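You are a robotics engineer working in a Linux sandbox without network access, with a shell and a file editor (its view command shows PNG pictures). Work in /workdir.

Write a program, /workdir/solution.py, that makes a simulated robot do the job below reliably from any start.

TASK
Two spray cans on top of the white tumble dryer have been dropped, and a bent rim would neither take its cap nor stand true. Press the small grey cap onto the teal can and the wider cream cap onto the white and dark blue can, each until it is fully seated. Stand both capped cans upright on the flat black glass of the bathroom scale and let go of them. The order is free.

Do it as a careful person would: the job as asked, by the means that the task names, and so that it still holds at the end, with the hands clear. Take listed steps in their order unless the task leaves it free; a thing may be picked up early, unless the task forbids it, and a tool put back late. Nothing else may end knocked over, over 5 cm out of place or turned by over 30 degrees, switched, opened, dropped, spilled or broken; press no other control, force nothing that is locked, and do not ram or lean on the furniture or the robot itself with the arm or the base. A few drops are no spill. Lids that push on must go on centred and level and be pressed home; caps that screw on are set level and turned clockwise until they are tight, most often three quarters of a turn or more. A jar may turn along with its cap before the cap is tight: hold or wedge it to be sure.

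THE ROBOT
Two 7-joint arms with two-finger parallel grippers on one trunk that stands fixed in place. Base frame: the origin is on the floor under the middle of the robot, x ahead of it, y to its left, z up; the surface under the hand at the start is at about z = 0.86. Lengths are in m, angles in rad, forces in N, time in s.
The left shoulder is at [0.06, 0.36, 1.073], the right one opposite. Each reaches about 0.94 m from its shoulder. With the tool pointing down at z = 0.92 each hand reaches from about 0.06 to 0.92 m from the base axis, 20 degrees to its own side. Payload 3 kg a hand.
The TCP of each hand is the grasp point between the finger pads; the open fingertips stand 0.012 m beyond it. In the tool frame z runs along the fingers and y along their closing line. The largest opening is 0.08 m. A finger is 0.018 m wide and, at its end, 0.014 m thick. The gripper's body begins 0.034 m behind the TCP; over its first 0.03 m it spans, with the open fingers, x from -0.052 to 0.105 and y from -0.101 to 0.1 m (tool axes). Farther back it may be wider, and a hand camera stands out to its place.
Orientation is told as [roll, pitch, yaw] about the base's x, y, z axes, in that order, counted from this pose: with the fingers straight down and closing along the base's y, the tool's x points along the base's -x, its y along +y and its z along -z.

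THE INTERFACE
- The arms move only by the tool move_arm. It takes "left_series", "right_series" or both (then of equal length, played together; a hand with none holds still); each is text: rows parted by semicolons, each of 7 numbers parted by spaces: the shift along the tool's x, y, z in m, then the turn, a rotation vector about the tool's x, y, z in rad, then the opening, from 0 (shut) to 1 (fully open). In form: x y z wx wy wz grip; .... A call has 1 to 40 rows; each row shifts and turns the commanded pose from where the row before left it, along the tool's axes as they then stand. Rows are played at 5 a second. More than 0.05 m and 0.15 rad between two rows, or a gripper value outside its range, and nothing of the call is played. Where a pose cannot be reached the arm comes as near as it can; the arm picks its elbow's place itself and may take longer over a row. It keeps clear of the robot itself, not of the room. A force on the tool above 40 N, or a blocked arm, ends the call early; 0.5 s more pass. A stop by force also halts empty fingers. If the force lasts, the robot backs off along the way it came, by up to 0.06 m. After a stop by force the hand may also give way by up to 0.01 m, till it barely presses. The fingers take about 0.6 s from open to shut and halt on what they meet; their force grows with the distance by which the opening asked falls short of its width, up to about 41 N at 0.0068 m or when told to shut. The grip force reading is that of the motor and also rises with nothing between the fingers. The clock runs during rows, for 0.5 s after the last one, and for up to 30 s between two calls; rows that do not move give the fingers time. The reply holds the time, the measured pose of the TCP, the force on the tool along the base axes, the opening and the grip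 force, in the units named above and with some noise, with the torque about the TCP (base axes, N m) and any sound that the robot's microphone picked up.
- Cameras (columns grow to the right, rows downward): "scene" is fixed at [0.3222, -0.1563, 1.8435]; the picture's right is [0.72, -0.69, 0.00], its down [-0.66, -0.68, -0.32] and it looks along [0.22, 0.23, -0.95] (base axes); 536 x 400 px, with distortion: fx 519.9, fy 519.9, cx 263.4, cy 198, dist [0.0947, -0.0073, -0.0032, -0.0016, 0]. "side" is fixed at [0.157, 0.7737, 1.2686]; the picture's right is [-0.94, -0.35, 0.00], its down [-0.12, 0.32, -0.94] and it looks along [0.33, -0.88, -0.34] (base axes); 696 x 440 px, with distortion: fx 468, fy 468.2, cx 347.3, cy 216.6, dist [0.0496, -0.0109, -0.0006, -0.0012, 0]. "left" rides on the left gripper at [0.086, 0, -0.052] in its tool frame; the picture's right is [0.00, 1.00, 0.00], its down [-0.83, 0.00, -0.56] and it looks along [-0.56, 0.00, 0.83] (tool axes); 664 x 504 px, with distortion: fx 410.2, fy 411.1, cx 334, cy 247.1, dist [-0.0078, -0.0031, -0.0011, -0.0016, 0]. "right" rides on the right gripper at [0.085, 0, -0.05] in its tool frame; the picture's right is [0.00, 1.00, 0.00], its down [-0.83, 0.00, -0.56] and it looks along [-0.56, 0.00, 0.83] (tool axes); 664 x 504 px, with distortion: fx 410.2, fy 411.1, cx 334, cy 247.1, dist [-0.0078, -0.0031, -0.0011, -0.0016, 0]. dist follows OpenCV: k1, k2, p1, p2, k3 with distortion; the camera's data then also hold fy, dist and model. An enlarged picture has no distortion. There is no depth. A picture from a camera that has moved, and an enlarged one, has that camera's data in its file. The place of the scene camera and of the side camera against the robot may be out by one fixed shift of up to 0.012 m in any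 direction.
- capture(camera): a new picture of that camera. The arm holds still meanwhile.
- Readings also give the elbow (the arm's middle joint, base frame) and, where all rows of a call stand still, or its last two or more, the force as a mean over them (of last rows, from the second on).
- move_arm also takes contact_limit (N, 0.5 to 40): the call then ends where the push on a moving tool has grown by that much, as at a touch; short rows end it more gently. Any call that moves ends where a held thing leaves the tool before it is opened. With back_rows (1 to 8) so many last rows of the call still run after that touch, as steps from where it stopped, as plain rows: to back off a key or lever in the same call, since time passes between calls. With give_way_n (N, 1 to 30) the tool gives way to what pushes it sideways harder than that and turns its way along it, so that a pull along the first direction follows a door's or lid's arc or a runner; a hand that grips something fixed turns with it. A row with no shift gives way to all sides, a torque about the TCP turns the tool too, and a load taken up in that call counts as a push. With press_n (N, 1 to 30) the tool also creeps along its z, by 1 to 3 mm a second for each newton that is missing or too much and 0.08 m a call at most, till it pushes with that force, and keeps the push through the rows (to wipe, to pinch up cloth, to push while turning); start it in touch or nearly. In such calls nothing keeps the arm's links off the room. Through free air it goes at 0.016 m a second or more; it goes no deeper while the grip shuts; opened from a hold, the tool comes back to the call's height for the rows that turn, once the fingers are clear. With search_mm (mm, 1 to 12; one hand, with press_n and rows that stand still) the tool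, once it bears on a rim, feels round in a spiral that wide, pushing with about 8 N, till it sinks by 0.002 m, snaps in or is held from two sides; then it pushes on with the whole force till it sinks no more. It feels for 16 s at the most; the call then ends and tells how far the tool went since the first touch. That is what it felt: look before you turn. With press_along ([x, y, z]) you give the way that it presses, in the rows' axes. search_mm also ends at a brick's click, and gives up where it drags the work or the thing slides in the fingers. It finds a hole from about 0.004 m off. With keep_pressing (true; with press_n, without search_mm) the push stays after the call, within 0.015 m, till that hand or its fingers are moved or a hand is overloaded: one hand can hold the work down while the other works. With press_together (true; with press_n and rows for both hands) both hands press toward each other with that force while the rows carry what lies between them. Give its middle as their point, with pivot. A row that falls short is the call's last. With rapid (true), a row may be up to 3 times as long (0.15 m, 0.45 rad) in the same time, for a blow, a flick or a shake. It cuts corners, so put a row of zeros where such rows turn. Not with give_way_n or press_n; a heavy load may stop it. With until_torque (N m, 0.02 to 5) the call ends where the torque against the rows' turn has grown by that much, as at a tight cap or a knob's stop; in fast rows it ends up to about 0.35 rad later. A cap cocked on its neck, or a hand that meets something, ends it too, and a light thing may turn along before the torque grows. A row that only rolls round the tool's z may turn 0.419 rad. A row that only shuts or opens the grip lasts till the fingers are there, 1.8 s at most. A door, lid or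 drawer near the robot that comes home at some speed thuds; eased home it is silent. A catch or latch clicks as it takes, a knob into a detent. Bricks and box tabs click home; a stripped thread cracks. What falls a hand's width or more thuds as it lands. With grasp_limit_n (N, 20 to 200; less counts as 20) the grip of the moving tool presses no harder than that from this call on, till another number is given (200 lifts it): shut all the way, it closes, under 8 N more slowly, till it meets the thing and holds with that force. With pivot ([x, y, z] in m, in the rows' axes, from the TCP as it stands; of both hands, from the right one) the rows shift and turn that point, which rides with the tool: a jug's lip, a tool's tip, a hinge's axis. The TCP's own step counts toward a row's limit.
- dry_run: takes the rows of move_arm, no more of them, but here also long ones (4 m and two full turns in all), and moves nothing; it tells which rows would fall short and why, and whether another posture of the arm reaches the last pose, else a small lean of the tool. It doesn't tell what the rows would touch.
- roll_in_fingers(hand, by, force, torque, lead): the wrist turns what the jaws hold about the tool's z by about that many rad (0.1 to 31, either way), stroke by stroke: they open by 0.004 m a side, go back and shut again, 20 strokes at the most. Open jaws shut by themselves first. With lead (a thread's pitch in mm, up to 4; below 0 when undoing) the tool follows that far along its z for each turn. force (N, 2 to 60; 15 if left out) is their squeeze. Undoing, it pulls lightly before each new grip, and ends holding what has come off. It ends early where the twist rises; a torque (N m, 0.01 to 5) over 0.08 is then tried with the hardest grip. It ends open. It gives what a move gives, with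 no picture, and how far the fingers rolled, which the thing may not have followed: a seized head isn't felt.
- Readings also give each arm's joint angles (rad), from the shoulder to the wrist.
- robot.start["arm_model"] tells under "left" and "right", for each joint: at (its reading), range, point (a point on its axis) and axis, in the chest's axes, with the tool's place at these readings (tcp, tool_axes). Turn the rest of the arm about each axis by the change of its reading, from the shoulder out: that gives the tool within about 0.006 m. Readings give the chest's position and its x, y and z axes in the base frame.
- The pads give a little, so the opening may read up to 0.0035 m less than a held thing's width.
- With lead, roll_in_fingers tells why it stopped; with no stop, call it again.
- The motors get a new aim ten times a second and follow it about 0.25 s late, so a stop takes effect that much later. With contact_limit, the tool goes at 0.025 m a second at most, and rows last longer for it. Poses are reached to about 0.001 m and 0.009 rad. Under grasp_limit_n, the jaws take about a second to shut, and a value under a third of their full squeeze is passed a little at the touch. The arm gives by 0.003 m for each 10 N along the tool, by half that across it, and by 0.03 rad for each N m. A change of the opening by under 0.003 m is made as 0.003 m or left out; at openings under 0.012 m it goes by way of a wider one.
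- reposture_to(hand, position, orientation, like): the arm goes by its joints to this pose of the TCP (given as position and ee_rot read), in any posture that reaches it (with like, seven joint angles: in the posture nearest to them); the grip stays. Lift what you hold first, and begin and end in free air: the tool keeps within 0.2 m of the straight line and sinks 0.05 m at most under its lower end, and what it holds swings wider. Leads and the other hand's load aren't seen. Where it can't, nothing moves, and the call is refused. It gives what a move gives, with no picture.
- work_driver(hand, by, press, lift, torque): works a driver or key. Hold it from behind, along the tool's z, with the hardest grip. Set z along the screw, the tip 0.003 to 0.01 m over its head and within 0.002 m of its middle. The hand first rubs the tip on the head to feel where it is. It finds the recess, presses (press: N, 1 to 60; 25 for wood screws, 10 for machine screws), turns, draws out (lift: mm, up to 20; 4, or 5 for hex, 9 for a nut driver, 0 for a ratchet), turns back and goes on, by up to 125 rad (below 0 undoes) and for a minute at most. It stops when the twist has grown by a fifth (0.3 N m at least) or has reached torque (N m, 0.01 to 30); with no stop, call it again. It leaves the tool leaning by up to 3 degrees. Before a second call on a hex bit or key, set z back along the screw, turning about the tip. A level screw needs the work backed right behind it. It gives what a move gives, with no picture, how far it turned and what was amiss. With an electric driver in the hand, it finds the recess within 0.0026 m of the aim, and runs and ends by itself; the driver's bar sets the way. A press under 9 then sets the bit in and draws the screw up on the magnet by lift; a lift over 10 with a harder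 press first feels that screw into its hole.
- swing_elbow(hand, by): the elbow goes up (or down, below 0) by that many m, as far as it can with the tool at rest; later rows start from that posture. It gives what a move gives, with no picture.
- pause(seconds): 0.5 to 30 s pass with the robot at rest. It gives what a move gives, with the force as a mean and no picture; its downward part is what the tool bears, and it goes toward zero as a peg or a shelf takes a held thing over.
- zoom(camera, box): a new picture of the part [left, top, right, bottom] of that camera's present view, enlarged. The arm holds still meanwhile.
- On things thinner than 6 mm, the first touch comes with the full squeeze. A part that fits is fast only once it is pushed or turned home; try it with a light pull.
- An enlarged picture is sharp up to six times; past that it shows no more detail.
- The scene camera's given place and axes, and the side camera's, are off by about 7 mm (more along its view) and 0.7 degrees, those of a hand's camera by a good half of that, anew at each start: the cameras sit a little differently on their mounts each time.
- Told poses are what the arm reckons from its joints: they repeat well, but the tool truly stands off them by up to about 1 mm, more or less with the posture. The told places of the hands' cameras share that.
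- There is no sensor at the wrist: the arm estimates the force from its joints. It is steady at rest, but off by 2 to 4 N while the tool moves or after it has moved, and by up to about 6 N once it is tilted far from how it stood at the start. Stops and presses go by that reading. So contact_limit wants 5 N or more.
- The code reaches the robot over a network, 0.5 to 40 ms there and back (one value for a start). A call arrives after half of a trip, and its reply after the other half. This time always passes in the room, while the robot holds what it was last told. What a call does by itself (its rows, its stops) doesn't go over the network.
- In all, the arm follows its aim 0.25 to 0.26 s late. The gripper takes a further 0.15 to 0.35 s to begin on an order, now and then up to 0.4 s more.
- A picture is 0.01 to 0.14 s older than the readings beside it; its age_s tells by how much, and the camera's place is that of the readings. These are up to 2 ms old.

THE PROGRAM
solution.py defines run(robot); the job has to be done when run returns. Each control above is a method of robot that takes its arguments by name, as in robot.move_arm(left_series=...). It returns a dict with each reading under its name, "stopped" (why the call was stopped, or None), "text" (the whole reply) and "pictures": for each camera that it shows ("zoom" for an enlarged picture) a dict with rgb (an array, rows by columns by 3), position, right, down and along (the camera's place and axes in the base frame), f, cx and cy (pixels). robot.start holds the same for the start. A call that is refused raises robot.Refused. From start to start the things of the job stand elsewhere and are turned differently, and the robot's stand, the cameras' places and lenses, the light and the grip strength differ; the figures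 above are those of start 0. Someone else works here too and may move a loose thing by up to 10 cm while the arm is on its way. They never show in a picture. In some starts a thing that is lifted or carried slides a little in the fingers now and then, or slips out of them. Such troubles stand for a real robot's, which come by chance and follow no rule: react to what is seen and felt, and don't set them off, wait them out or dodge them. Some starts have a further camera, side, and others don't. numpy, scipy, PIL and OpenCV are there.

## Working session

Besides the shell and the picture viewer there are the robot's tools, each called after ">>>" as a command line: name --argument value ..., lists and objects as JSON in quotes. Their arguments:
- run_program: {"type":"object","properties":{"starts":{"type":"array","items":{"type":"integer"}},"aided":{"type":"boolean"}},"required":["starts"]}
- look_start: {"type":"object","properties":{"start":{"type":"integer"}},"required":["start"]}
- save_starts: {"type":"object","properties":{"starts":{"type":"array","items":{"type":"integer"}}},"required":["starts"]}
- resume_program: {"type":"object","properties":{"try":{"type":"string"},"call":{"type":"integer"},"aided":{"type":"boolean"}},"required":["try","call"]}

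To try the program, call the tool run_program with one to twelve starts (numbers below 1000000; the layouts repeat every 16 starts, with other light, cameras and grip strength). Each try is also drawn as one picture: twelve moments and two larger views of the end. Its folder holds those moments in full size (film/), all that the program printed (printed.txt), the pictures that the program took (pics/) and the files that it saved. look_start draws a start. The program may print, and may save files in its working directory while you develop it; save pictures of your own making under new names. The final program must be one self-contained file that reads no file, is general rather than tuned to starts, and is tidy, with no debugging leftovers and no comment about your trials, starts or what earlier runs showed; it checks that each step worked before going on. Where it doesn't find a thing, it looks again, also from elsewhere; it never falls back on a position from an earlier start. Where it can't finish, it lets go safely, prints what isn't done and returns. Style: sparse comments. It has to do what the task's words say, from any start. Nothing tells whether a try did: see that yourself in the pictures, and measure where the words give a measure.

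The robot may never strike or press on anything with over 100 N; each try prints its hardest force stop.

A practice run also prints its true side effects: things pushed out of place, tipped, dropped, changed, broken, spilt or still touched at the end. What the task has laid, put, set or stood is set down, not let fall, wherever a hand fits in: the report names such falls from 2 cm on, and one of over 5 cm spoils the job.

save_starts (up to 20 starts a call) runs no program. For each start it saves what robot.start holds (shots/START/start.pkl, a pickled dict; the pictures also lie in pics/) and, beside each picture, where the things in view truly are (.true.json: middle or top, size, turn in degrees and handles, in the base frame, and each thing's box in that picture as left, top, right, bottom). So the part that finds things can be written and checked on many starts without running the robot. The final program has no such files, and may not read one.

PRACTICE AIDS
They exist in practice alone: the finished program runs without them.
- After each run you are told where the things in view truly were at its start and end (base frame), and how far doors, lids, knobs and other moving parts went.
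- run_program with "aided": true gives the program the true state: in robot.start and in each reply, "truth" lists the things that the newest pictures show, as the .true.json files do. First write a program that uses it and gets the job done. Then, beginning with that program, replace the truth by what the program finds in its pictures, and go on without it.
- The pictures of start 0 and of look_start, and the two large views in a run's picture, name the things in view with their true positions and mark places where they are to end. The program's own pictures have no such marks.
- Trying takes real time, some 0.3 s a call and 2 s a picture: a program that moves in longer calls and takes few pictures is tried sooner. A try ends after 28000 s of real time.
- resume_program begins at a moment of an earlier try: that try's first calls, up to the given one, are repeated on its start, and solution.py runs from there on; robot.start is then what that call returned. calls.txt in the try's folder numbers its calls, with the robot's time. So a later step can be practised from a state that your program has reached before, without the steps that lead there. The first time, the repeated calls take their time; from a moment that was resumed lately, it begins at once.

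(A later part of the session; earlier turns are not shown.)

```bash
cd /workdir && cat src/plan.py src/body.py
```

```text
from collections import namedtuple
from world import *

# A grip's angle is the hand's lean when the held thing stands upright.
STANDING_GRIPS = np.radians([0, 15, -15, -25, -35, -45, -55])
FALLEN_GRIPS = np.radians([35, 45, 55, -65, -75, 90, -90, 125, 140, -125, -140])
GRIPS = np.r_[STANDING_GRIPS, FALLEN_GRIPS]
PALM = 0.0295
NARROW, ROOMY = 0.006, 0.035
CARRY_GAP = 0.019
NO_WAY = 100.0

Hold = namedtuple("Hold", "name foot axis")
Step = namedtuple("Step", "cost name hand grip pick put goal")


def grip_height(world, name, grip):
    """How far from its foot a thing is taken, so that the palm stays off it; nan where it cannot be."""
    sin, cos = np.abs(np.sin(grip)), np.maximum(np.abs(np.cos(grip)), 1e-3)
    if name in CAP_OF and name not in world.capped:
        height = np.max([h - (PALM - r * sin) / cos for h, r in SHAPES[name][1:]], 0)
        height = np.maximum(height, SHOULDER[name] - 0.02)
        return np.where((height < SHOULDER[name] + 0.003) & (np.abs(grip) < 1.6), height, np.nan)
    cap = CAP_OF.get(name, name)
    depth = np.clip((PALM - radius_of(cap) * sin) / cos, 0.009, 0.4 * height_of(cap))
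    return np.where(np.cos(grip) > -0.01, world.height(name) - depth, depth if cap == name else np.nan)


def hold_of(world, name, grip):
    axis = np.array([-np.sin(grip), 0, -np.cos(grip)])
    return Hold(name, -grip_height(world, name, grip) * axis, axis)


def held_place(hold, position, axes):
    return Place(position + axes @ hold.foot, axes @ hold.axis)


def load_balls(world, hold):
    across = np.cross(hold.axis, (0, 1, 0))
    ring = [np.cos(a) * across + np.sin(a) * np.array([0, 1, 0]) for a in np.arange(10) * np.pi / 5] + [np.zeros(3)]
    levels = np.linspace(0.004, world.height(hold.name) - 0.004, 2 if hold.name in CAN_OF else 5)
    return np.array([(*(hold.foot + h * hold.axis + (radius_of(hold.name) - 0.003) * d), 0.004)
                     for h in levels for d in ring])


def path_length(path):
    step = np.diff(path, axis=-2)
    return np.linalg.norm(step[..., :3], axis=-1) + 0.12 * np.linalg.norm(step[..., 3:], axis=-1)


def resample(corners, count):
    corners = np.array(corners)
    run = np.r_[0, np.cumsum(path_length(corners) + 1e-9)]
    marks = np.linspace(0, run[-1], count)
    return np.stack([np.interp(marks, run, corners[:, k]) for k in range(5)], 1)


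class Planner:
    """Finds grips, places and paths that both arms can do without touching anything."""

    def __init__(self, start):
        self.arms = {hand: Arm(start, hand) for hand in HANDS}
        self.park = {"right": np.array([0.33, -0.40, 1.30, 0.85, 0.35]),
                     "left": np.array([0.33, 0.56, 1.30, -0.85, 0.35])}
        self.hub = {"right": np.array([0.44, -0.14, 1.20, 0.5, 0.0]),
                    "left": np.array([0.44, 0.22, 1.20, -0.35, 0.0])}
        self.posture, self.parked = {}, {}
        for hand, arm in self.arms.items():
            self.posture[hand] = self.follow(hand, arm.at, start_pose(start, hand), self.hub[hand][None])[0][0]
            q = self.follow(hand, self.posture[hand], self.hub[hand], self.park[hand][None])[0]
            balls, radii = self.body(hand, q, self.park[hand][None], hand_balls()[::3] + (0, 0, 0, 0.015))
            self.parked[hand] = balls[0], radii
        self.known = {}
        self.random = np.random.default_rng(0)

    def follow(self, hand, q, start, goals):
        q = np.tile(q, (len(goals), 1))
        for share in np.linspace(0, 1, 10)[1:]:
            q, miss = self.arms[hand].solve(q, start + share * (goals - start), 8 if share == 1 else 1)
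        return q, miss

    def body(self, hand, q, poses, tool):
        arm = self.arms[hand]
        carried = poses[:, None, :3] + tool[:, :3] @ tool_axes(poses).transpose(0, 2, 1)
        return np.concatenate([arm.balls(q), carried], 1), np.r_[arm.radius, tool[:, 3]]

    def fixed_gap(self, world, hand, balls, radii):
        """Room between the body and the furniture or the parked arm; the arm's links count as thicker."""
        links = len(self.arms[hand].radius)
        gap = world.room_gap(balls, radii).min(1)
        centres, sizes = self.parked[HANDS[hand == "right"]]
        some = np.r_[:links, links:len(radii):4]
        flat = balls[:, some]
        apart = (flat ** 2).sum(-1)[..., None] + (centres ** 2).sum(-1) - 2 * flat @ centres.T
        return np.minimum(gap, (np.sqrt(np.maximum(apart, 0)) - sizes - radii[some, None]).min((1, 2)) - 0.02)

    def strain(self, hand, q):
        arm = self.arms[hand]
        spare = np.minimum(q - arm.low, arm.high - q).min(1)
        return 4 * np.maximum(0, 0.3 - spare) + 1.5 * np.maximum(0, 0.95 - q[:, 3]) + 0.3 * np.abs(q[:, 4])

    def ways(self, world, name, place, grips):
        """Every pose of either hand that holds the thing at that place and that the room allows."""
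        key = (name, name in world.capped, len(grips), *np.round(place.foot / 0.004), *np.round(place.axis, 1),
               *np.round(world.scale.top / 0.01))
            self.known[key] = {hand: self.hand_ways(world, hand, name, place, grips) for hand in HANDS}

    def hand_ways(self, world, hand, name, place, grips):
        arm = self.arms[hand]
        bearing = np.arctan2(*(place.foot - arm.shoulder)[1::-1])
        if place.lying:
            yaws = np.arctan2(place.axis[1], place.axis[0]) + np.pi * np.arange(-2, 3)
        else:
            yaws = bearing - arm.side * np.arange(-1.8, 4.0, 0.26)
        yaw, index = [a.ravel() for a in np.meshgrid(yaws, np.arange(len(grips)))]
        pitch = np.arctan2(heading(yaw) @ place.axis, place.axis[2])
        lean = (grips[index] - pitch + np.pi) % (2 * np.pi) - np.pi
        poses = np.c_[place.foot + grip_height(world, name, grips[index])[:, None] * place.axis, yaw, lean]
        wrist = poses[:, :3] - 0.207 * tool_axes(poses)[..., 2]
        keep = (np.abs(lean) < 1.6) & (np.linalg.norm(wrist - arm.shoulder, axis=1) < 0.79)
        keep &= np.abs(-arm.side * (yaw - bearing) - 1.0) < 3.2
        poses, index = poses[keep], index[keep]
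        q, miss = self.follow(hand, self.posture[hand], self.hub[hand], poses)
        keep = (miss < 0.001) & (np.minimum(q - arm.low, arm.high - q).min(1) > 0.08) & (q[:, 3] > 0.62)
        poses, index, q = poses[keep], index[keep], q[keep]
        balls, radii = self.body(hand, q, poses, np.r_[hand_balls(), finger_balls(opening_for(name))])
        raised = poses + (0, 0, 0.06, 0, 0)
        q_up, miss = arm.solve(q, raised, 5)
        gap = np.minimum(self.fixed_gap(world, hand, balls, radii),
                         self.fixed_gap(world, hand, *self.body(hand, q_up, raised, hand_balls())))
        cost = self.strain(hand, q) + 0.8 * np.abs(poses[:, 4]) ** 1.5
        cost += 0.06 * np.abs(poses[:, 3] - bearing) + 0.3 * np.abs(q[:, 2] - self.posture[hand][2])
        keep = (gap > NARROW) & (miss < 0.001)
        return index[keep], poses[keep], balls[keep], radii, gap[keep], cost[keep]

    def rated(self, world, name, place, grips, skip=()):
        """For each hand and grip: the poses at that place, with their costs, cheapest first."""
        result = {}
        for hand, (index, poses, balls, radii, gap, cost) in self.ways(world, name, place, grips).items():
            if len(index):
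                gap = np.minimum(gap, (world.things_distance(balls, (name, *skip)) - radii).min(1))
                cost = cost + 5 * np.maximum(0, 1 - gap / ROOMY) ** 2
                for k in np.argsort(cost):
                    if gap[k] > NARROW:
                        result.setdefault((hand, index[k]), []).append((cost[k], poses[k]))
        return result

    def transfers(self, world, name, goals, skip=()):
        """Ways to take a thing to one of the goals (a place and its own cost), cheapest first."""
        here = world.places[name]
        fallen = not (here.upright and all(goal.upright for goal, _ in goals))
        grips = GRIPS if fallen or (name in CAP_OF and name not in world.capped) else STANDING_GRIPS
        picks = self.rated(world, name, here, grips)
        steps = []
        for goal, extra in goals if picks else ():
            for (hand, k), puts in self.rated(world, name, goal, grips, skip).items():
                for first, pick in picks.get((hand, k), [])[:3]:
                    for second, put in puts[:3]:
                        cost = first + second + extra + 0.15 * abs(put[3] - pick[3])
                        steps.append(Step(cost, name, hand, grips[k], pick, put, goal))
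        return sorted(steps, key=lambda step: step.cost)

    def cappings(self, world, can):
        cap = CAP_OF[can]
        if cap not in world.places or not world.places[can].upright:
            return []
        return self.transfers(world, cap, [(Place(world.places[can].at(SEAT[can])), 0)], skip=(can,))

    def free(self, world, name, place):
        middle = place.at(np.linspace(0, world.height(name), 5)[:, None])
        return world.things_distance(middle, (name,)).min() - radius_of(name)

    def weighings(self, world, can):
        goals = []
        for x in (-0.075, -0.02, 0.035):
            for y in (-0.08, 0, 0.08):
                goal = Place(world.scale.point(x, y))
                if self.free(world, can, goal) > 0.04:
                    goals.append((goal, 1.5 * np.linalg.norm(goal.foot - world.places[can].foot)))
        return self.transfers(world, can, goals)

    def asides(self, world, name):
        """Ways to put a thing down on a free part of the dryer, stood up or turned if it has fallen."""
        here, goals = world.places[name], []
        for x in (-0.19, -0.1, -0.01, 0.08):
            for y in (-0.21, -0.12, -0.03, 0.08, 0.2):
                foot = world.dryer.point(x, y)
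                places = [Place(foot)] if here.axis[2] > -0.5 else []
                if not here.upright and name in CAN_OF:
                    places += [Place(foot + radius_of(name) * UP - heading(a) * height_of(name) / 2, heading(a))
                               for a in np.pi + np.array([0.6, -0.5, -1.6, 1.7, np.pi])]
                if world.off_scale(foot) > 0.06:
                    goals += [(p, np.linalg.norm(foot - here.foot) + 20 * max(0, 0.1 - self.free(world, name, p))
                               + 1.5 * p.lying) for p in places if self.free(world, name, p) > 0.04]
        return self.transfers(world, name, goals)

    def progress(self, world, can, deep):
        """The next steps for one can, each with the cost of finishing that can and, if deep, the other."""
        if can not in world.places or world.finished(can):
            return []
        steps = []
        if can not in world.capped:
            steps = self.cappings(world, can)
            if not steps:
                return []
            world = world.after_capping(can)
            if world.finished(can):
                return steps
        moves = self.weighings(world, can)
        other = [name for name in CAP_OF if name != can and not world.finished(name)]
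        if deep and other:
            later = {}
            for move in moves:
                if id(move.goal) not in later:
                    after = self.progress(world.after(can, move.goal), other[0], False)
                    later[id(move.goal)] = min(after[0].cost, 20) if after else 20
            moves = sorted((m._replace(cost=m.cost + later[id(m.goal)]) for m in moves), key=lambda m: m.cost)
        if not steps:
            return moves
        return [step._replace(cost=step.cost + (moves[0].cost if moves else 30)) for step in steps]

    def choices(self, world):
        """Steps that get the job on, best first; then steps that make room for it."""
        yield from sorted((s for can in CAP_OF for s in self.progress(world, can, True)), key=lambda s: s.cost)[:60]
        steps = []
        for name in world.places:
            if world.finished(name):
                continue
            options, gain = self.asides(world, name), {}
            for step in options:
                if id(step.goal) not in gain and len(gain) < 8:
                    after = world.after(name, step.goal)
                    gain[id(step.goal)] = min([NO_WAY] + [
                        s.cost for can in CAP_OF for s in self.progress(after, can, False)[:1]])
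            steps += [s._replace(cost=s.cost + gain[id(s.goal)] + 3 * (name in CAP_OF)) for s in options
                      if gain.get(id(s.goal), NO_WAY) < NO_WAY]
        yield from sorted(steps, key=lambda s: s.cost)[:60]

    def route(self, world, hand, q, candidates, hold=None, opening=0.08, skip=(), count=40):
        """The best of the candidate paths with the joints at its end, or None."""
        paths = np.array([resample(corners, count) for corners in candidates])
        tool = np.r_[hand_balls(), finger_balls(opening)]
        if hold:
            tool, skip = np.r_[tool, load_balls(world, hold)], (hold.name, *skip)
        q, joints, worst = np.tile(q, (len(paths), 1)), [], np.zeros(len(paths))
        for k in range(count):
            q, miss = self.arms[hand].solve(q, paths[:, k], 3)
            joints.append(q)
            worst = np.maximum(worst, miss * (k > 0))
        joints = np.stack(joints, 1)
        balls, radii = self.body(hand, joints.reshape(-1, 7), paths.reshape(-1, 5), tool)
        gap = np.minimum(self.fixed_gap(world, hand, balls, radii), (world.things_distance(balls, skip) - radii).min(1))
        gap = gap.reshape(len(paths), count)
        cost = path_length(paths).sum(1) + 3 * (np.maximum(0, 1 - gap / ROOMY) ** 2).mean(1)
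        cost += np.maximum(0, 1 - gap.min(1) / ROOMY) ** 2 + 0.3 * self.strain(hand, q)
        cost[(worst > 0.003) | (gap.min(1) < np.minimum(NARROW - 0.002, gap[:, 0] - 0.001))] = NO_WAY
        best = np.argmin(cost)
        return None if cost[best] >= NO_WAY else (np.array(candidates[best]), q[best])

    def over(self, world, hand, start, goal, varied=False):
        """Candidate paths that go up, across and down, the first and last bit plumb."""
        floor, hub = world.dryer.top[2], self.hub[hand]

        def lifted(pose, height):
            return shifted(pose, max(0, floor + height - pose[2]) * UP)

        first, last = lifted(start, 0.11), lifted(goal, 0.11)
        paths = []
        for level in (0.235, 0.265, 0.31):
            up, down = lifted(start, level), lifted(goal, level)
            middle = (up + down) / 2
            paths.append([start, up, down, goal])
            paths.append([start, up, last, goal])
            paths.append([start, first, down, goal])
            paths.append([start, up, np.r_[(middle[:2] + hub[:2]) / 2, floor + level + 0.02, middle[3:]], down, goal])
            paths.append([start, up, np.r_[hub[:2], floor + level + 0.02, middle[3], 0], down, goal])
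            paths.append([start, up, np.r_[hub[:2], floor + level + 0.02, goal[3], 0], down, goal])
        if varied:
            paths = []
            for _ in range(60):
                noise = self.random.normal(size=(3, 5)) * (0.04, 0.04, 0, 0.15, 0.15)
                up, down = [lifted(pose, self.random.uniform(0.11, 0.29)) for pose in (start, goal)]
                middle = (up + down) / 2
                middle[:2] += self.random.uniform(0, 1) * (hub[:2] - middle[:2])
                middle = lifted(middle, self.random.uniform(0.2, 0.33))
                paths.append([start, first, up + noise[0], middle + noise[1], down + noise[2], last, goal])
        return paths

    def travel(self, world, hand, q, start, goal, **body):
        return (self.route(world, hand, q, self.over(world, hand, start, goal), **body)
                or self.route(world, hand, q, self.over(world, hand, start, goal, True), **body))

    def along(self, world, hold, start, goal):
        """Candidate paths that keep an upright can just above whatever is under it."""
        line = goal[:2] - start[:2]
        aside = unit(np.array([-line[1], line[0]]))
        paths = []
        for share, off in [(0.5, 0)] + [(s, o) for s in (0.1, 0.5, 0.9) for o in (-0.16, -0.1, -0.05, 0.05, 0.1, 0.16)]:
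            via = start + share * (goal - start) + np.r_[off * aside, 0, 0, 0]
            path = resample([start, via, goal], 40)
            foot = path[:, :3] + tool_axes(path) @ hold.foot
            if (np.abs(world.dryer.local(foot)[5:, :2]) < DRYER_HALF - 0.02).all():
                floor = world.dryer.top[2] + SCALE_HEIGHT * np.clip((0.07 - world.off_scale(foot)) / 0.025, 0, 1)
                path[:, 2] += floor + CARRY_GAP - foot[:, 2]
                paths.append(np.r_[[start], path])
        return paths

    def carry(self, world, hand, q, hold, start, goal):
        """A path that ends with the held thing just above its goal."""
        body = dict(hold=hold, opening=2 * radius_of(hold.name))
        if hold.name in CAP_OF and abs(goal[4] - start[4]) < 0.3:
            paths = self.along(world, hold, start, goal)
            return self.route(world, hand, q, paths, **body) if paths else None
        return self.travel(world, hand, q, start, goal, **body)

    def next_step(self, world, joints, poses):
        """The best step whose whole path is clear, from the arms' present joints and poses."""
        tried = set()
        for step in self.choices(world):
            key = (step.name, step.hand, step.grip, id(step.goal), round(step.pick[3] / 0.5), round(step.put[3] / 0.5))
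            if key in tried:
                continue
            tried.add(key)
            hand, opening = step.hand, opening_for(step.name)
            there = self.travel(world, hand, joints[hand], poses[hand], step.pick, opening=opening, skip=(step.name,))
            if there:
                hold = hold_of(world, step.name, step.grip)
                if self.carry(world, hand, there[1], hold, step.pick, hover_for(world, step)):
                    return step
        return None


def opening_for(name):
    return min(0.08, 2 * radius_of(name) + 0.024)


def seats(world, step):
    return step.name in CAN_OF and step.goal.foot[2] > world.dryer.top[2] + 0.1


def hover_for(world, step):
    if seats(world, step):
        can = CAN_OF[step.name]
        return shifted(step.put, (height_of(can) - SEAT[can] + 0.018) * UP)
    return shifted(step.put, CARRY_GAP * UP)


def start_pose(reading, hand):
    return np.r_[reading[hand + "_position"], reading[hand + "_ee_rot"][2], -reading[hand + "_ee_rot"][1]]
from plan import *


class Trouble(Exception):
    """A step did not work out; the job goes on from what is then seen."""


class Body:
    """Moves the arms along paths and keeps track of the poses that they were told."""

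    def __init__(self, robot):
        self.robot, self.reading = robot, robot.start
        self.pose = {hand: start_pose(robot.start, hand) for hand in HANDS}
        self.told = {hand: self.measured(hand) for hand in HANDS}
        self.opening = {hand: self.gap(hand) for hand in HANDS}
        self.heard = ""

    def measured(self, hand):
        angles = self.reading[hand + "_ee_rot"]
        return np.array(self.reading[hand + "_position"]), Rot.from_euler("xyz", angles).as_matrix() @ DOWN_TOOL

    def joints(self, hand):
        return np.array(self.reading[hand + "_joint angles"])

    def gap(self, hand):
        return self.reading[hand + "_finger_gap"]

    def note(self, reply):
        self.reading = reply
        self.heard += "".join(line for line in reply["text"].splitlines() if line.startswith("heard"))

    def adopt(self, hand, near):
        """Takes the measured pose for the told one."""
        position, axes = self.told[hand] = self.measured(hand)
        yaw = np.arctan2(-axes[0, 1], axes[1, 1])
        yaw += 2 * np.pi * np.round((near[3] - yaw) / (2 * np.pi))
        self.pose[hand] = np.r_[position, yaw, np.arctan2(axes[:, 2] @ heading(yaw), -axes[2, 2])]

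    def play(self, hand, poses, **options):
        """Plays one row for each pose; gives why it was stopped, or None."""
        for first in range(0, len(poses), 40):
            part, rows = poses[first:first + 40], []
            position, axes = self.told[hand]
            for pose in part:
                goal = tool_axes(pose)
                rows.append([*(pose[:3] - position) @ axes, *Rot.from_matrix(axes.T @ goal).as_rotvec(),
                             min(1, self.opening[hand] / 0.08)])
                position, axes = pose[:3], goal
            series = "; ".join(" ".join(f"{v:.6f}" for v in row) for row in rows)
            self.note(self.robot.move_arm(**{hand + "_series": series}, **options))
            self.pose[hand], self.told[hand] = part[-1].copy(), (position.copy(), axes)
            there = self.measured(hand)[0]
            if self.reading["stopped"] or np.linalg.norm(there - position) > 0.02:
                self.adopt(hand, part[np.argmin(np.linalg.norm(part[:, :3] - there, axis=1))])
                return self.reading["stopped"] or "fell short"
        return None

    def glide(self, hand, corners, pace, **options):
        """Goes through the corners at that many m a row, starting and ending softly."""
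        fine = resample([self.pose[hand], *corners], 400)
        step = np.abs(np.diff(fine, axis=0))
        effort = np.r_[0, np.cumsum(np.maximum(np.linalg.norm(step[:, :3], axis=1) / pace,
                                               (step[:, 3] + step[:, 4]) / 0.11) + 1e-9)]
        count = int(np.ceil(effort[-1])) + (2 if effort[-1] > 0.5 else 0)
        weights = np.minimum(np.minimum(np.arange(1, count + 1), np.arange(count, 0, -1)), 3)
        weights = np.r_[weights, 3][:count] / 3
        marks = np.cumsum(weights) / weights.sum() * effort[-1]
        return self.play(hand, np.stack([np.interp(marks, effort, fine[:, k]) for k in range(5)], 1), **options)

    def move(self, hand, corners, pace=0.03, trust=0.3):
        """A move through free air. What the arm then stands off corrects the told pose by the given share."""
        stopped = self.glide(hand, corners, pace)
        if stopped:
            raise Trouble(stopped)
        (position, axes), (there, turned) = self.told[hand], self.measured(hand)
        share = 1 if np.linalg.norm(there - position) > 0.002 else trust
        twist = Rot.from_matrix(turned @ axes.T).as_rotvec()
        self.told[hand] = position + share * (there - position), turn(share * twist) @ axes

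    def feel(self, hand, goal, pace=0.002, limit=6):
        """Goes straight toward the goal; tells whether it touched something on the way."""
        stopped = self.glide(hand, [goal], pace, contact_limit=limit)
        if stopped and "force" not in stopped:
            raise Trouble(stopped)
        return bool(stopped)

    def press(self, hand, force):
        pose = self.pose[hand]
        down = -tool_axes(pose)[2]
        stopped = self.play(hand, np.tile(pose, (5, 1)), press_n=force, press_along=down.tolist())
        self.adopt(hand, pose)
        if stopped and "left the tool" in stopped:
            raise Trouble(stopped)

    def fingers(self, hand, opening):
        self.opening[hand] = opening
        self.note(self.robot.move_arm(**{hand + "_series": f"0 0 0 0 0 0 {opening / 0.08:.4f}"}, grasp_limit_n=45))
```

```bash
cd /workdir && cat src/job.py src/eyes.py
```

```text
from body import *
from eyes import *

CAMERA = np.array([0.086, 0, -0.052])
CAMERA_SLANT = 0.594


def viewpoint(pose, target, below, most):
    """The pose, moved along its heading till the hand's camera has the target that far below its middle."""
    ahead, offset = heading(pose[3]), target - pose[:3] - tool_axes(pose) @ CAMERA
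    shift = offset @ ahead + offset[2] * np.tan(np.clip(CAMERA_SLANT + pose[4] + below, -1.1, 1.1))
    return shifted(pose, np.clip(shift, -most, most) * ahead)


def pose_for(hold, goal, near):
    """The pose close to the given one that brings the held thing to the goal."""
    ahead = heading(near[3])
    lean = np.arctan2(-hold.axis[0], -hold.axis[2]) - np.arctan2(goal.axis @ ahead, goal.axis[2])
    pose = np.r_[0, 0, 0, near[3], (lean + np.pi) % (2 * np.pi) - np.pi]
    return shifted(pose, goal.foot - tool_axes(pose) @ hold.foot)


class Job:
    def __init__(self, robot):
        self.robot, self.world = robot, World()
        self.planner, self.body = Planner(robot.start), Body(robot)
        self.eyes = Eyes(robot, self.body, self.planner.arms, self.world)
        self.hand = self.hold = None

    def travel(self, goals, **body):
        """Goes to the first of the goals that has a clear path."""
        hand = self.hand
        for goal in goals:
            way = self.planner.travel(self.world, hand, self.body.joints(hand), self.body.pose[hand], goal, **body)
            if way:
                return self.body.move(hand, way[0][1:], 0.025 if self.hold else 0.035)
        raise Trouble("no clear path")

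    def clear(self, corners, **body):
        path = [self.body.pose[self.hand], *corners]
        return self.planner.route(self.world, self.hand, self.body.joints(self.hand), [path], count=12, **body)

    def park(self):
        if self.hand:
            self.travel([self.planner.park[self.hand]])
            self.hand = None

    def begin(self):
        for hand in HANDS:
            pose, park = self.body.pose[hand], self.planner.park[hand]
            self.body.opening[hand] = 0.08
            self.body.move(hand, [np.r_[min(pose[0], 0.42), pose[1], max(pose[2], 1.22), pose[3:]], park], 0.04)
        self.eyes.survey()

    def take(self, step):
        world, body, hand, name = self.world, self.body, step.hand, step.name
        hold, opening = hold_of(world, name, step.grip), opening_for(name)
        body.opening[hand] = 0.08
        hover = shifted(step.pick, 0.06 * UP)
        high = shifted(step.pick, max(0, world.dryer.top[2] + 0.235 - step.pick[2]) * UP)
        if high[2] > hover[2] + 0.05 and body.pose[hand][2] > hover[2] + 0.05:
            self.travel([high, shifted(high, -0.04 * UP), hover], opening=opening)
            if self.eyes.changed(hand):
                raise Trouble("something was moved")
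        self.travel([viewpoint(hover, step.pick[:3], 0.1, 0.03), hover], opening=opening)
        if self.eyes.changed(hand, name):
            raise Trouble("something was moved")
        place = world.places[name]
        pick = step.pick.copy()
        if place.lying:
            pick[3] += (np.arctan2(place.axis[1], place.axis[0]) - pick[3] + np.pi / 2) % np.pi - np.pi / 2
        pick = pose_for(hold, place, pick)
        way = [shifted(pick, 0.05 * UP), pick]
        if not self.clear(way, opening=opening, skip=(name,)):
            raise Trouble(f"no room to take the {name}")
        body.opening[hand] = opening
        body.move(hand, [way[0], shifted(pick, 0.036 * UP)], 0.015)
        if body.feel(hand, pick, 0.005, 8):
            raise Trouble(f"touched something on the way down to the {name}")
        body.fingers(hand, 0)
        if not -0.009 < body.gap(hand) - 2 * radius_of(CAP_OF[name] if name in world.capped else name) < 0.003:
            raise Trouble(f"the fingers missed the {name}")
        position, axes = body.measured(hand)
        foot = (place.foot - position) @ axes
        middle = foot - (foot @ hold.axis) * hold.axis
        self.hold = Hold(name, foot - (0, middle[1], 0), hold.axis)
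        del world.places[name]
        return place

    def bring(self, step, ends):
        """Carries the held thing to the first of the poses that has a clear path."""
        body, hand = self.body, self.hand
        for end in ends:
            way = self.planner.carry(self.world, hand, body.joints(hand), self.hold, body.pose[hand], end)
            if way:
                return body.move(hand, way[0][1:], 0.014 if step.name in CAP_OF else 0.025)
        raise Trouble(f"no clear path with the {step.name}")

    def let_go(self):
        body, hand = self.body, self.hand
        body.fingers(hand, opening_for(self.hold.name))
        self.hold = None
        body.move(hand, [shifted(body.pose[hand], 0.055 * UP)], 0.015, trust=1)

    def set_down(self):
        world, body, hand, hold = self.world, self.body, self.hand, self.hold
        place = held_place(hold, *body.measured(hand))
        lowest = min(place.foot[2], place.at(world.height(hold.name))[2]) - place.lying * radius_of(hold.name)
        drop = lowest - world.floor(place.foot)
        if drop > 0.02:
            body.feel(hand, shifted(body.pose[hand], (0.01 - drop) * UP), 0.005)
        if not body.feel(hand, shifted(body.pose[hand], -(min(drop, 0.02) + 0.008) * UP), 0.0015, 5):
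            raise Trouble(f"the {hold.name} did not come to rest")
        world.places[hold.name] = held_place(hold, *body.measured(hand))
        self.let_go()

    def shift(self, step):
        body, hand = self.body, self.hand
        body.move(hand, [shifted(body.pose[hand], CARRY_GAP * UP)], 0.005)
        self.bring(step, [shifted(pose_for(self.hold, step.goal, step.put), CARRY_GAP * UP)])
        self.set_down()
        self.eyes.changed(hand, step.name)

    def cap(self, step):
        world, body, hand, can = self.world, self.body, self.hand, CAN_OF[step.name]
        hover = hover_for(world, step)
        self.bring(step, [viewpoint(hover, world.places[can].at(SEAT[can]), -0.1, most) for most in (0.1, 0.05, 0)])
        if self.eyes.changed(hand, can):
            raise Trouble("something was moved")
        self.hold = self.eyes.held(hand, self.hold)
        seat = pose_for(self.hold, Place(world.places[can].at(SEAT[can])), step.put)
        above = shifted(seat, (height_of(can) - SEAT[can] + 0.012) * UP)
        if not self.clear([above, seat], hold=self.hold, skip=(can,)):
            raise Trouble(f"no room over the {can}")
        body.move(hand, [above], 0.015)
        body.move(hand, [shifted(seat, 0.014 * UP)], 0.008, trust=0.6)
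        self.robot.tag='near '+can; self.robot.capture(camera=hand)
        body.heard = ""
        for angle, reach in [(0, 0)] + [(a, r) for r in (0.0018, 0.0035) for a in np.arange(6) * np.pi / 3 + 150 * r]:
            aim = shifted(seat, reach * heading(seat[3] + angle))
            if reach:
                body.move(hand, [np.r_[body.pose[hand][:2], seat[2] + 0.013, seat[3:]], shifted(aim, 0.013 * UP)], 0.005)
            body.feel(hand, shifted(aim, -0.006 * UP))
            if body.measured(hand)[0][2] - seat[2] < 0.004:
                break
        else:
            raise Trouble(f"the {step.name} does not go on")
        for force in (14, 22, 30):
            body.press(hand, force)
            if "snap" in body.heard:
                break
        else:
            raise Trouble(f"the {step.name} did not snap home")
        world.capped.add(can)
        self.let_go()
        self.eyes.changed(hand, can)

    def recover(self):
        body, hand = self.body, self.hand
        if self.hold and body.gap(hand) < radius_of(self.hold.name) * 0.6:
            self.hold = None
        raise SystemExit

    def work(self):
        self.begin()
        for _ in range(24):
            if all(self.world.finished(can) for can in CAP_OF):
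                break
            joints = {hand: self.body.joints(hand) for hand in HANDS}
            step = self.planner.next_step(self.world, joints, self.body.pose)
            if step is None:
                break
            if step.hand != self.hand:
                self.park()
            self.hand = step.hand
            try:
                self.take(step)
                self.cap(step) if seats(self.world, step) else self.shift(step)
            except Trouble as trouble:
                print("trouble:", trouble)
                if self.hold:
                    self.eyes.survey()
                    self.body.fingers(self.hand, 0.08) if self.body.gap(self.hand) < 0.02 else None
                    self.body.move(self.hand, [shifted(self.body.pose[self.hand], 0.03 * UP)])
                    self.hold = None
                    self.park()
                    self.eyes.survey()
                    return
                self.park()
                self.eyes.survey()
        self.park()
        self.eyes.survey()


def run(robot):
    Job(robot).work()
from body import *
from sight import *

BALL = unit(np.delete(grid((1, 1), (1, 1), (1, 1)), 13, 0))
DISPLAY = np.array([(0.084, -0.036, 0), (0.118, -0.036, 0), (0.118, 0.036, 0), (0.084, 0.036, 0)])


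class Eyes:
    """Keeps the world up to date from the pictures of the two hand cameras."""

    def __init__(self, robot, body, arms, world):
        self.robot, self.body, self.arms, self.world = robot, body, arms, world
        self.mounts, self.fallen, self.alarms = {}, set(), 0

    def capture(self, hand):
        return self.robot.capture(camera=hand)["pictures"][hand]

    def view(self, hand, picture):
        """The picture as seen from the camera's true place, with what the fingers and the other arm hide."""
        body, other = self.body, HANDS[hand == "right"]
        view, (position, axes) = View(picture), body.measured(hand)
        view.position, view.axes = position + axes @ self.mounts[hand][0], axes @ self.mounts[hand][1]
        solids = finger_solids(position, axes, body.gap(hand))
        (position, axes), tool = body.measured(other), np.r_[hand_balls(), finger_balls(body.gap(other))]
        centres = np.r_[self.arms[other].balls(body.joints(other)[None])[0], position + tool[:, :3] @ axes.T]
        solids += [centre + radius * BALL for centre, radius in zip(centres, np.r_[self.arms[other].radius, tool[:, 3]])]
        view.open = view.range = view.behind(solids)
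        return view

    def cover(self, views, name=None):
        """Lets all things but that one hide what is behind them."""
        places, body = dict(self.world.places), self.body
        if body.hold:
            places[body.hold.name] = held_place(body.hold, *body.measured(body.hand))
        solids = [solid for other, place in places.items() if other != name for solid in solids_of(self.world, other, place)]
        for view in views:
            view.range = view.behind(solids)

    def tinted(self, views):
        """Those of the views that show enough of the white top to judge colours."""
        world = self.world
        top = world.dryer.top + grid((0.27, 0.012), (0.28, 0.012), (0, 1)) @ world.dryer.axes.T
        self.cover(views)
        for view in views:
            view.balance(top[world.off_scale(top) > 0.02])
            display = view.project(world.scale.top + DISPLAY @ world.scale.axes.T).clip(-5000, 5000)
            for image in view.likeness.values():
                cv2.fillConvexPoly(image, display.astype(np.int32), 0)
        return [view for view in views if view.likeness]

    def find_room(self, pictures):
        """Finds the scale and the dryer, and by them and the open fingers how the cameras truly sit."""
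        world, tools = self.world, [self.body.measured(hand) for hand in HANDS]
        self.mounts = {hand: find_mount(picture, *tool) for hand, picture, tool in zip(HANDS, pictures, tools)}
        views = [self.view(hand, picture) for hand, picture in zip(HANDS, pictures)]
        scale, dark = find_scale(views)
        for view in views:
            view.range = view.behind([scale.top + rectangle(SCALE_HALF + 0.01)[0] @ scale.axes.T])
        dryer, white = find_slab(views, DRYER_HALF, DRYER_HEIGHT, False, [(0.24, 0.02), (0.3, 0.02), (0.3, 0.06)])
        if min(dark, white) < CLOSE_FIT:
            return False
        world.dryer, world.scale = dryer, scale
        self.cover(views)
        twists = square_up(views, [position for position, _ in tools], world)
        for hand, picture, tool, view, twist in zip(HANDS, pictures, tools, views, twists):
            right, down, along = (twist @ view.axes).T
            place = tool[0] + twist @ (view.position - tool[0])
            self.mounts[hand] = find_mount(dict(picture, position=place, right=right, down=down, along=along), *tool)
        middle = np.r_[DISPLAY * (0.2, 0.6, 0) + (0.08, 0, 0), DISPLAY * (0.2, 0.2, 0) + (0.08, 0, 0)]
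        sides = [Slab(world.scale.top, world.scale.yaw + k * np.pi / 2) for k in range(4)]
        world.scale = max(sides, key=lambda side: min(shade([view], side.top + middle @ side.axes.T) for view in views))
        return True

    def scale_moved(self, views):
        world, (edge, along) = self.world, rectangle(SCALE_HALF)
        self.cover(views)
        there = np.r_[world.scale.top[:2], world.scale.yaw] + grid((0.008, 0.004), (0.008, 0.004), (0, 1))
        old = agreement(views, *laid(there, world.scale.top[2], edge, along), 0.003).max()
        if old > 0.33:
            return False
        scale, fit = find_scale(views)
        if fit < max(old + 0.08, CLOSE_FIT):
            return False
        turned = (scale.yaw - world.scale.yaw + np.pi / 4) % (np.pi / 2) - np.pi / 4
        moved = np.linalg.norm(scale.top - world.scale.top) + SCALE_HALF * abs(turned) > 0.015
        if moved:
            world.scale = Slab(scale.top, world.scale.yaw + turned)
        return moved

    def sought(self, views, name):
        """Where the views show a thing (at its known place, if they can), or None."""
        world = self.world
        self.cover(views, name)
        if name in world.places:
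            place, plain = spot(views, world, name, world.places[name])
            if plain > 1:
                return place
        standing, lying = [spot(views, world, name, hunt(views, world, name, stance)) for stance in (1, 0)]
        place, plain = max(standing, (lying[0], 0.7 * lying[1]), key=lambda found: found[1])
        return place if plain > 1 else None

    def enlarged(self, hand, view, middle):
        """An enlarged view of the surroundings of a point, or None where the given view does not show it."""
        pixel, half = view.project(middle), np.array([0.06, 0.046]) * view.focal / view.distance(middle)
        if not view.sees(middle, pixel):
            return None
        box = np.clip(np.r_[pixel - half, pixel + half], 0, np.tile(view.size, 2) - 1)
        return self.view(hand, self.robot.zoom(camera=hand, box=box.astype(int).tolist())["pictures"]["zoom"])

    def studied(self, views, name, place):
        """A cap's place from enlarged views, which tell its open end from its top; None where they don't."""
        middle = place.at(height_of(name) / 2)
        self.cover(views, name)
        close = [view for view in (self.enlarged(*pair, middle) for pair in zip(HANDS, views)) if view]
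        self.cover(close, name)
        found = [study(view, self.world, name, middle) for view in close]
        found = [(fit * min(facing, 0.5), place) for place, fit, facing in found if fit > CLOSE_FIT and facing > 0.2]
        return max(found, key=lambda pair: pair[0])[1] if found else None

    def survey(self):
        """Looks everything over with both cameras; gives the names of what was not seen."""
        world, pictures = self.world, [self.capture(hand) for hand in HANDS]
        if world.dryer is None and not self.find_room(pictures):
            return ["dryer", "scale"]
        views = [self.view(hand, picture) for hand, picture in zip(HANDS, pictures)]
        self.scale_moved(views)
        tinted, missing = self.tinted(views), []
        for name in SHAPES:
            if CAN_OF.get(name) in world.capped or (self.body.hold and self.body.hold.name == name):
                continue
            place = self.sought(tinted, name) if tinted else None
            if place and name in CAN_OF and (name in self.fallen or not place.upright):
                place = self.studied(views, name, place)
            if place:
                world.places[name] = place
            else:
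                missing.append(name)
        return missing

    def check(self, hand, name=None):
        """Looks from close by: measures that thing's place, and raises Moved if anything is not where it was."""
        world = self.world
        views = [self.view(camera, self.capture(camera)) for camera in sorted(HANDS, key=lambda camera: camera != hand)]
        if name:
            self.cover(views, name)
            lowest = 0.13 * (name in CAP_OF and world.places[name].upright)
            place, fit = fit_near(views[:1], world, name, world.places[name],
                                  [(0.014, 0.002), (0.0018, 0.0006), (0.0004, 0.0002)], lowest)
            if fit < CLOSE_FIT:
                raise Moved(f"the {name} is not where it was")
            world.places[name] = place
        tinted = self.tinted(views)
        if self.alarms < 4 and tinted:
            moved = ["scale"] if self.scale_moved(views) else []
            for other, known in list(world.places.items()):
                place = self.sought(tinted, other) if other != name else None
                if place and np.linalg.norm((place.foot - known.foot)[:2]) > 0.015:
                    world.places[other] = place
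                    moved.append(other)
            if moved:
                self.alarms += 1
                raise Moved(f"the {moved[0]} is not where it was")
        return views[0]

    def held(self, view=None):
        """How the held thing now sits in the fingers, or None where that cannot be made out."""
        body, world = self.body, self.world
        view, name = view or self.view(body.hand, self.capture(body.hand)), body.hold.name
        gripped = CAP_OF[name] if name in world.capped else name
        shape = [(h + SEAT[name], r, w) for h, r, w in RIMS[gripped]] if name in world.capped else RIMS[name]
        self.cover([view], name)
        squeeze = min(1, body.gap(body.hand) / 2 / RIMS[gripped][0][1]) if gripped in CAN_OF else 1
        hold, fit = fit_held(view, shape, body.hold, *body.measured(body.hand), squeeze)
        return hold if fit > 0.15 else None

    def cap_gap(self, view, can):
        """How far above its seat the cap on a standing can is seen; None where no cap shows."""
        place = self.world.places[can]
        self.cover([view], can)
        best, fit = search(lambda trials, slack: edge_fit([view], RIMS[CAP_OF[can]], place.at(SEAT[can]) + trials[:, ::-1], UP, slack),
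                           (0.005, 0, 0), [(0.008, 0.0005)] + [(0.001, 0.0005)] * 2)
        return best[0] if fit > CLOSE_FIT else None
```

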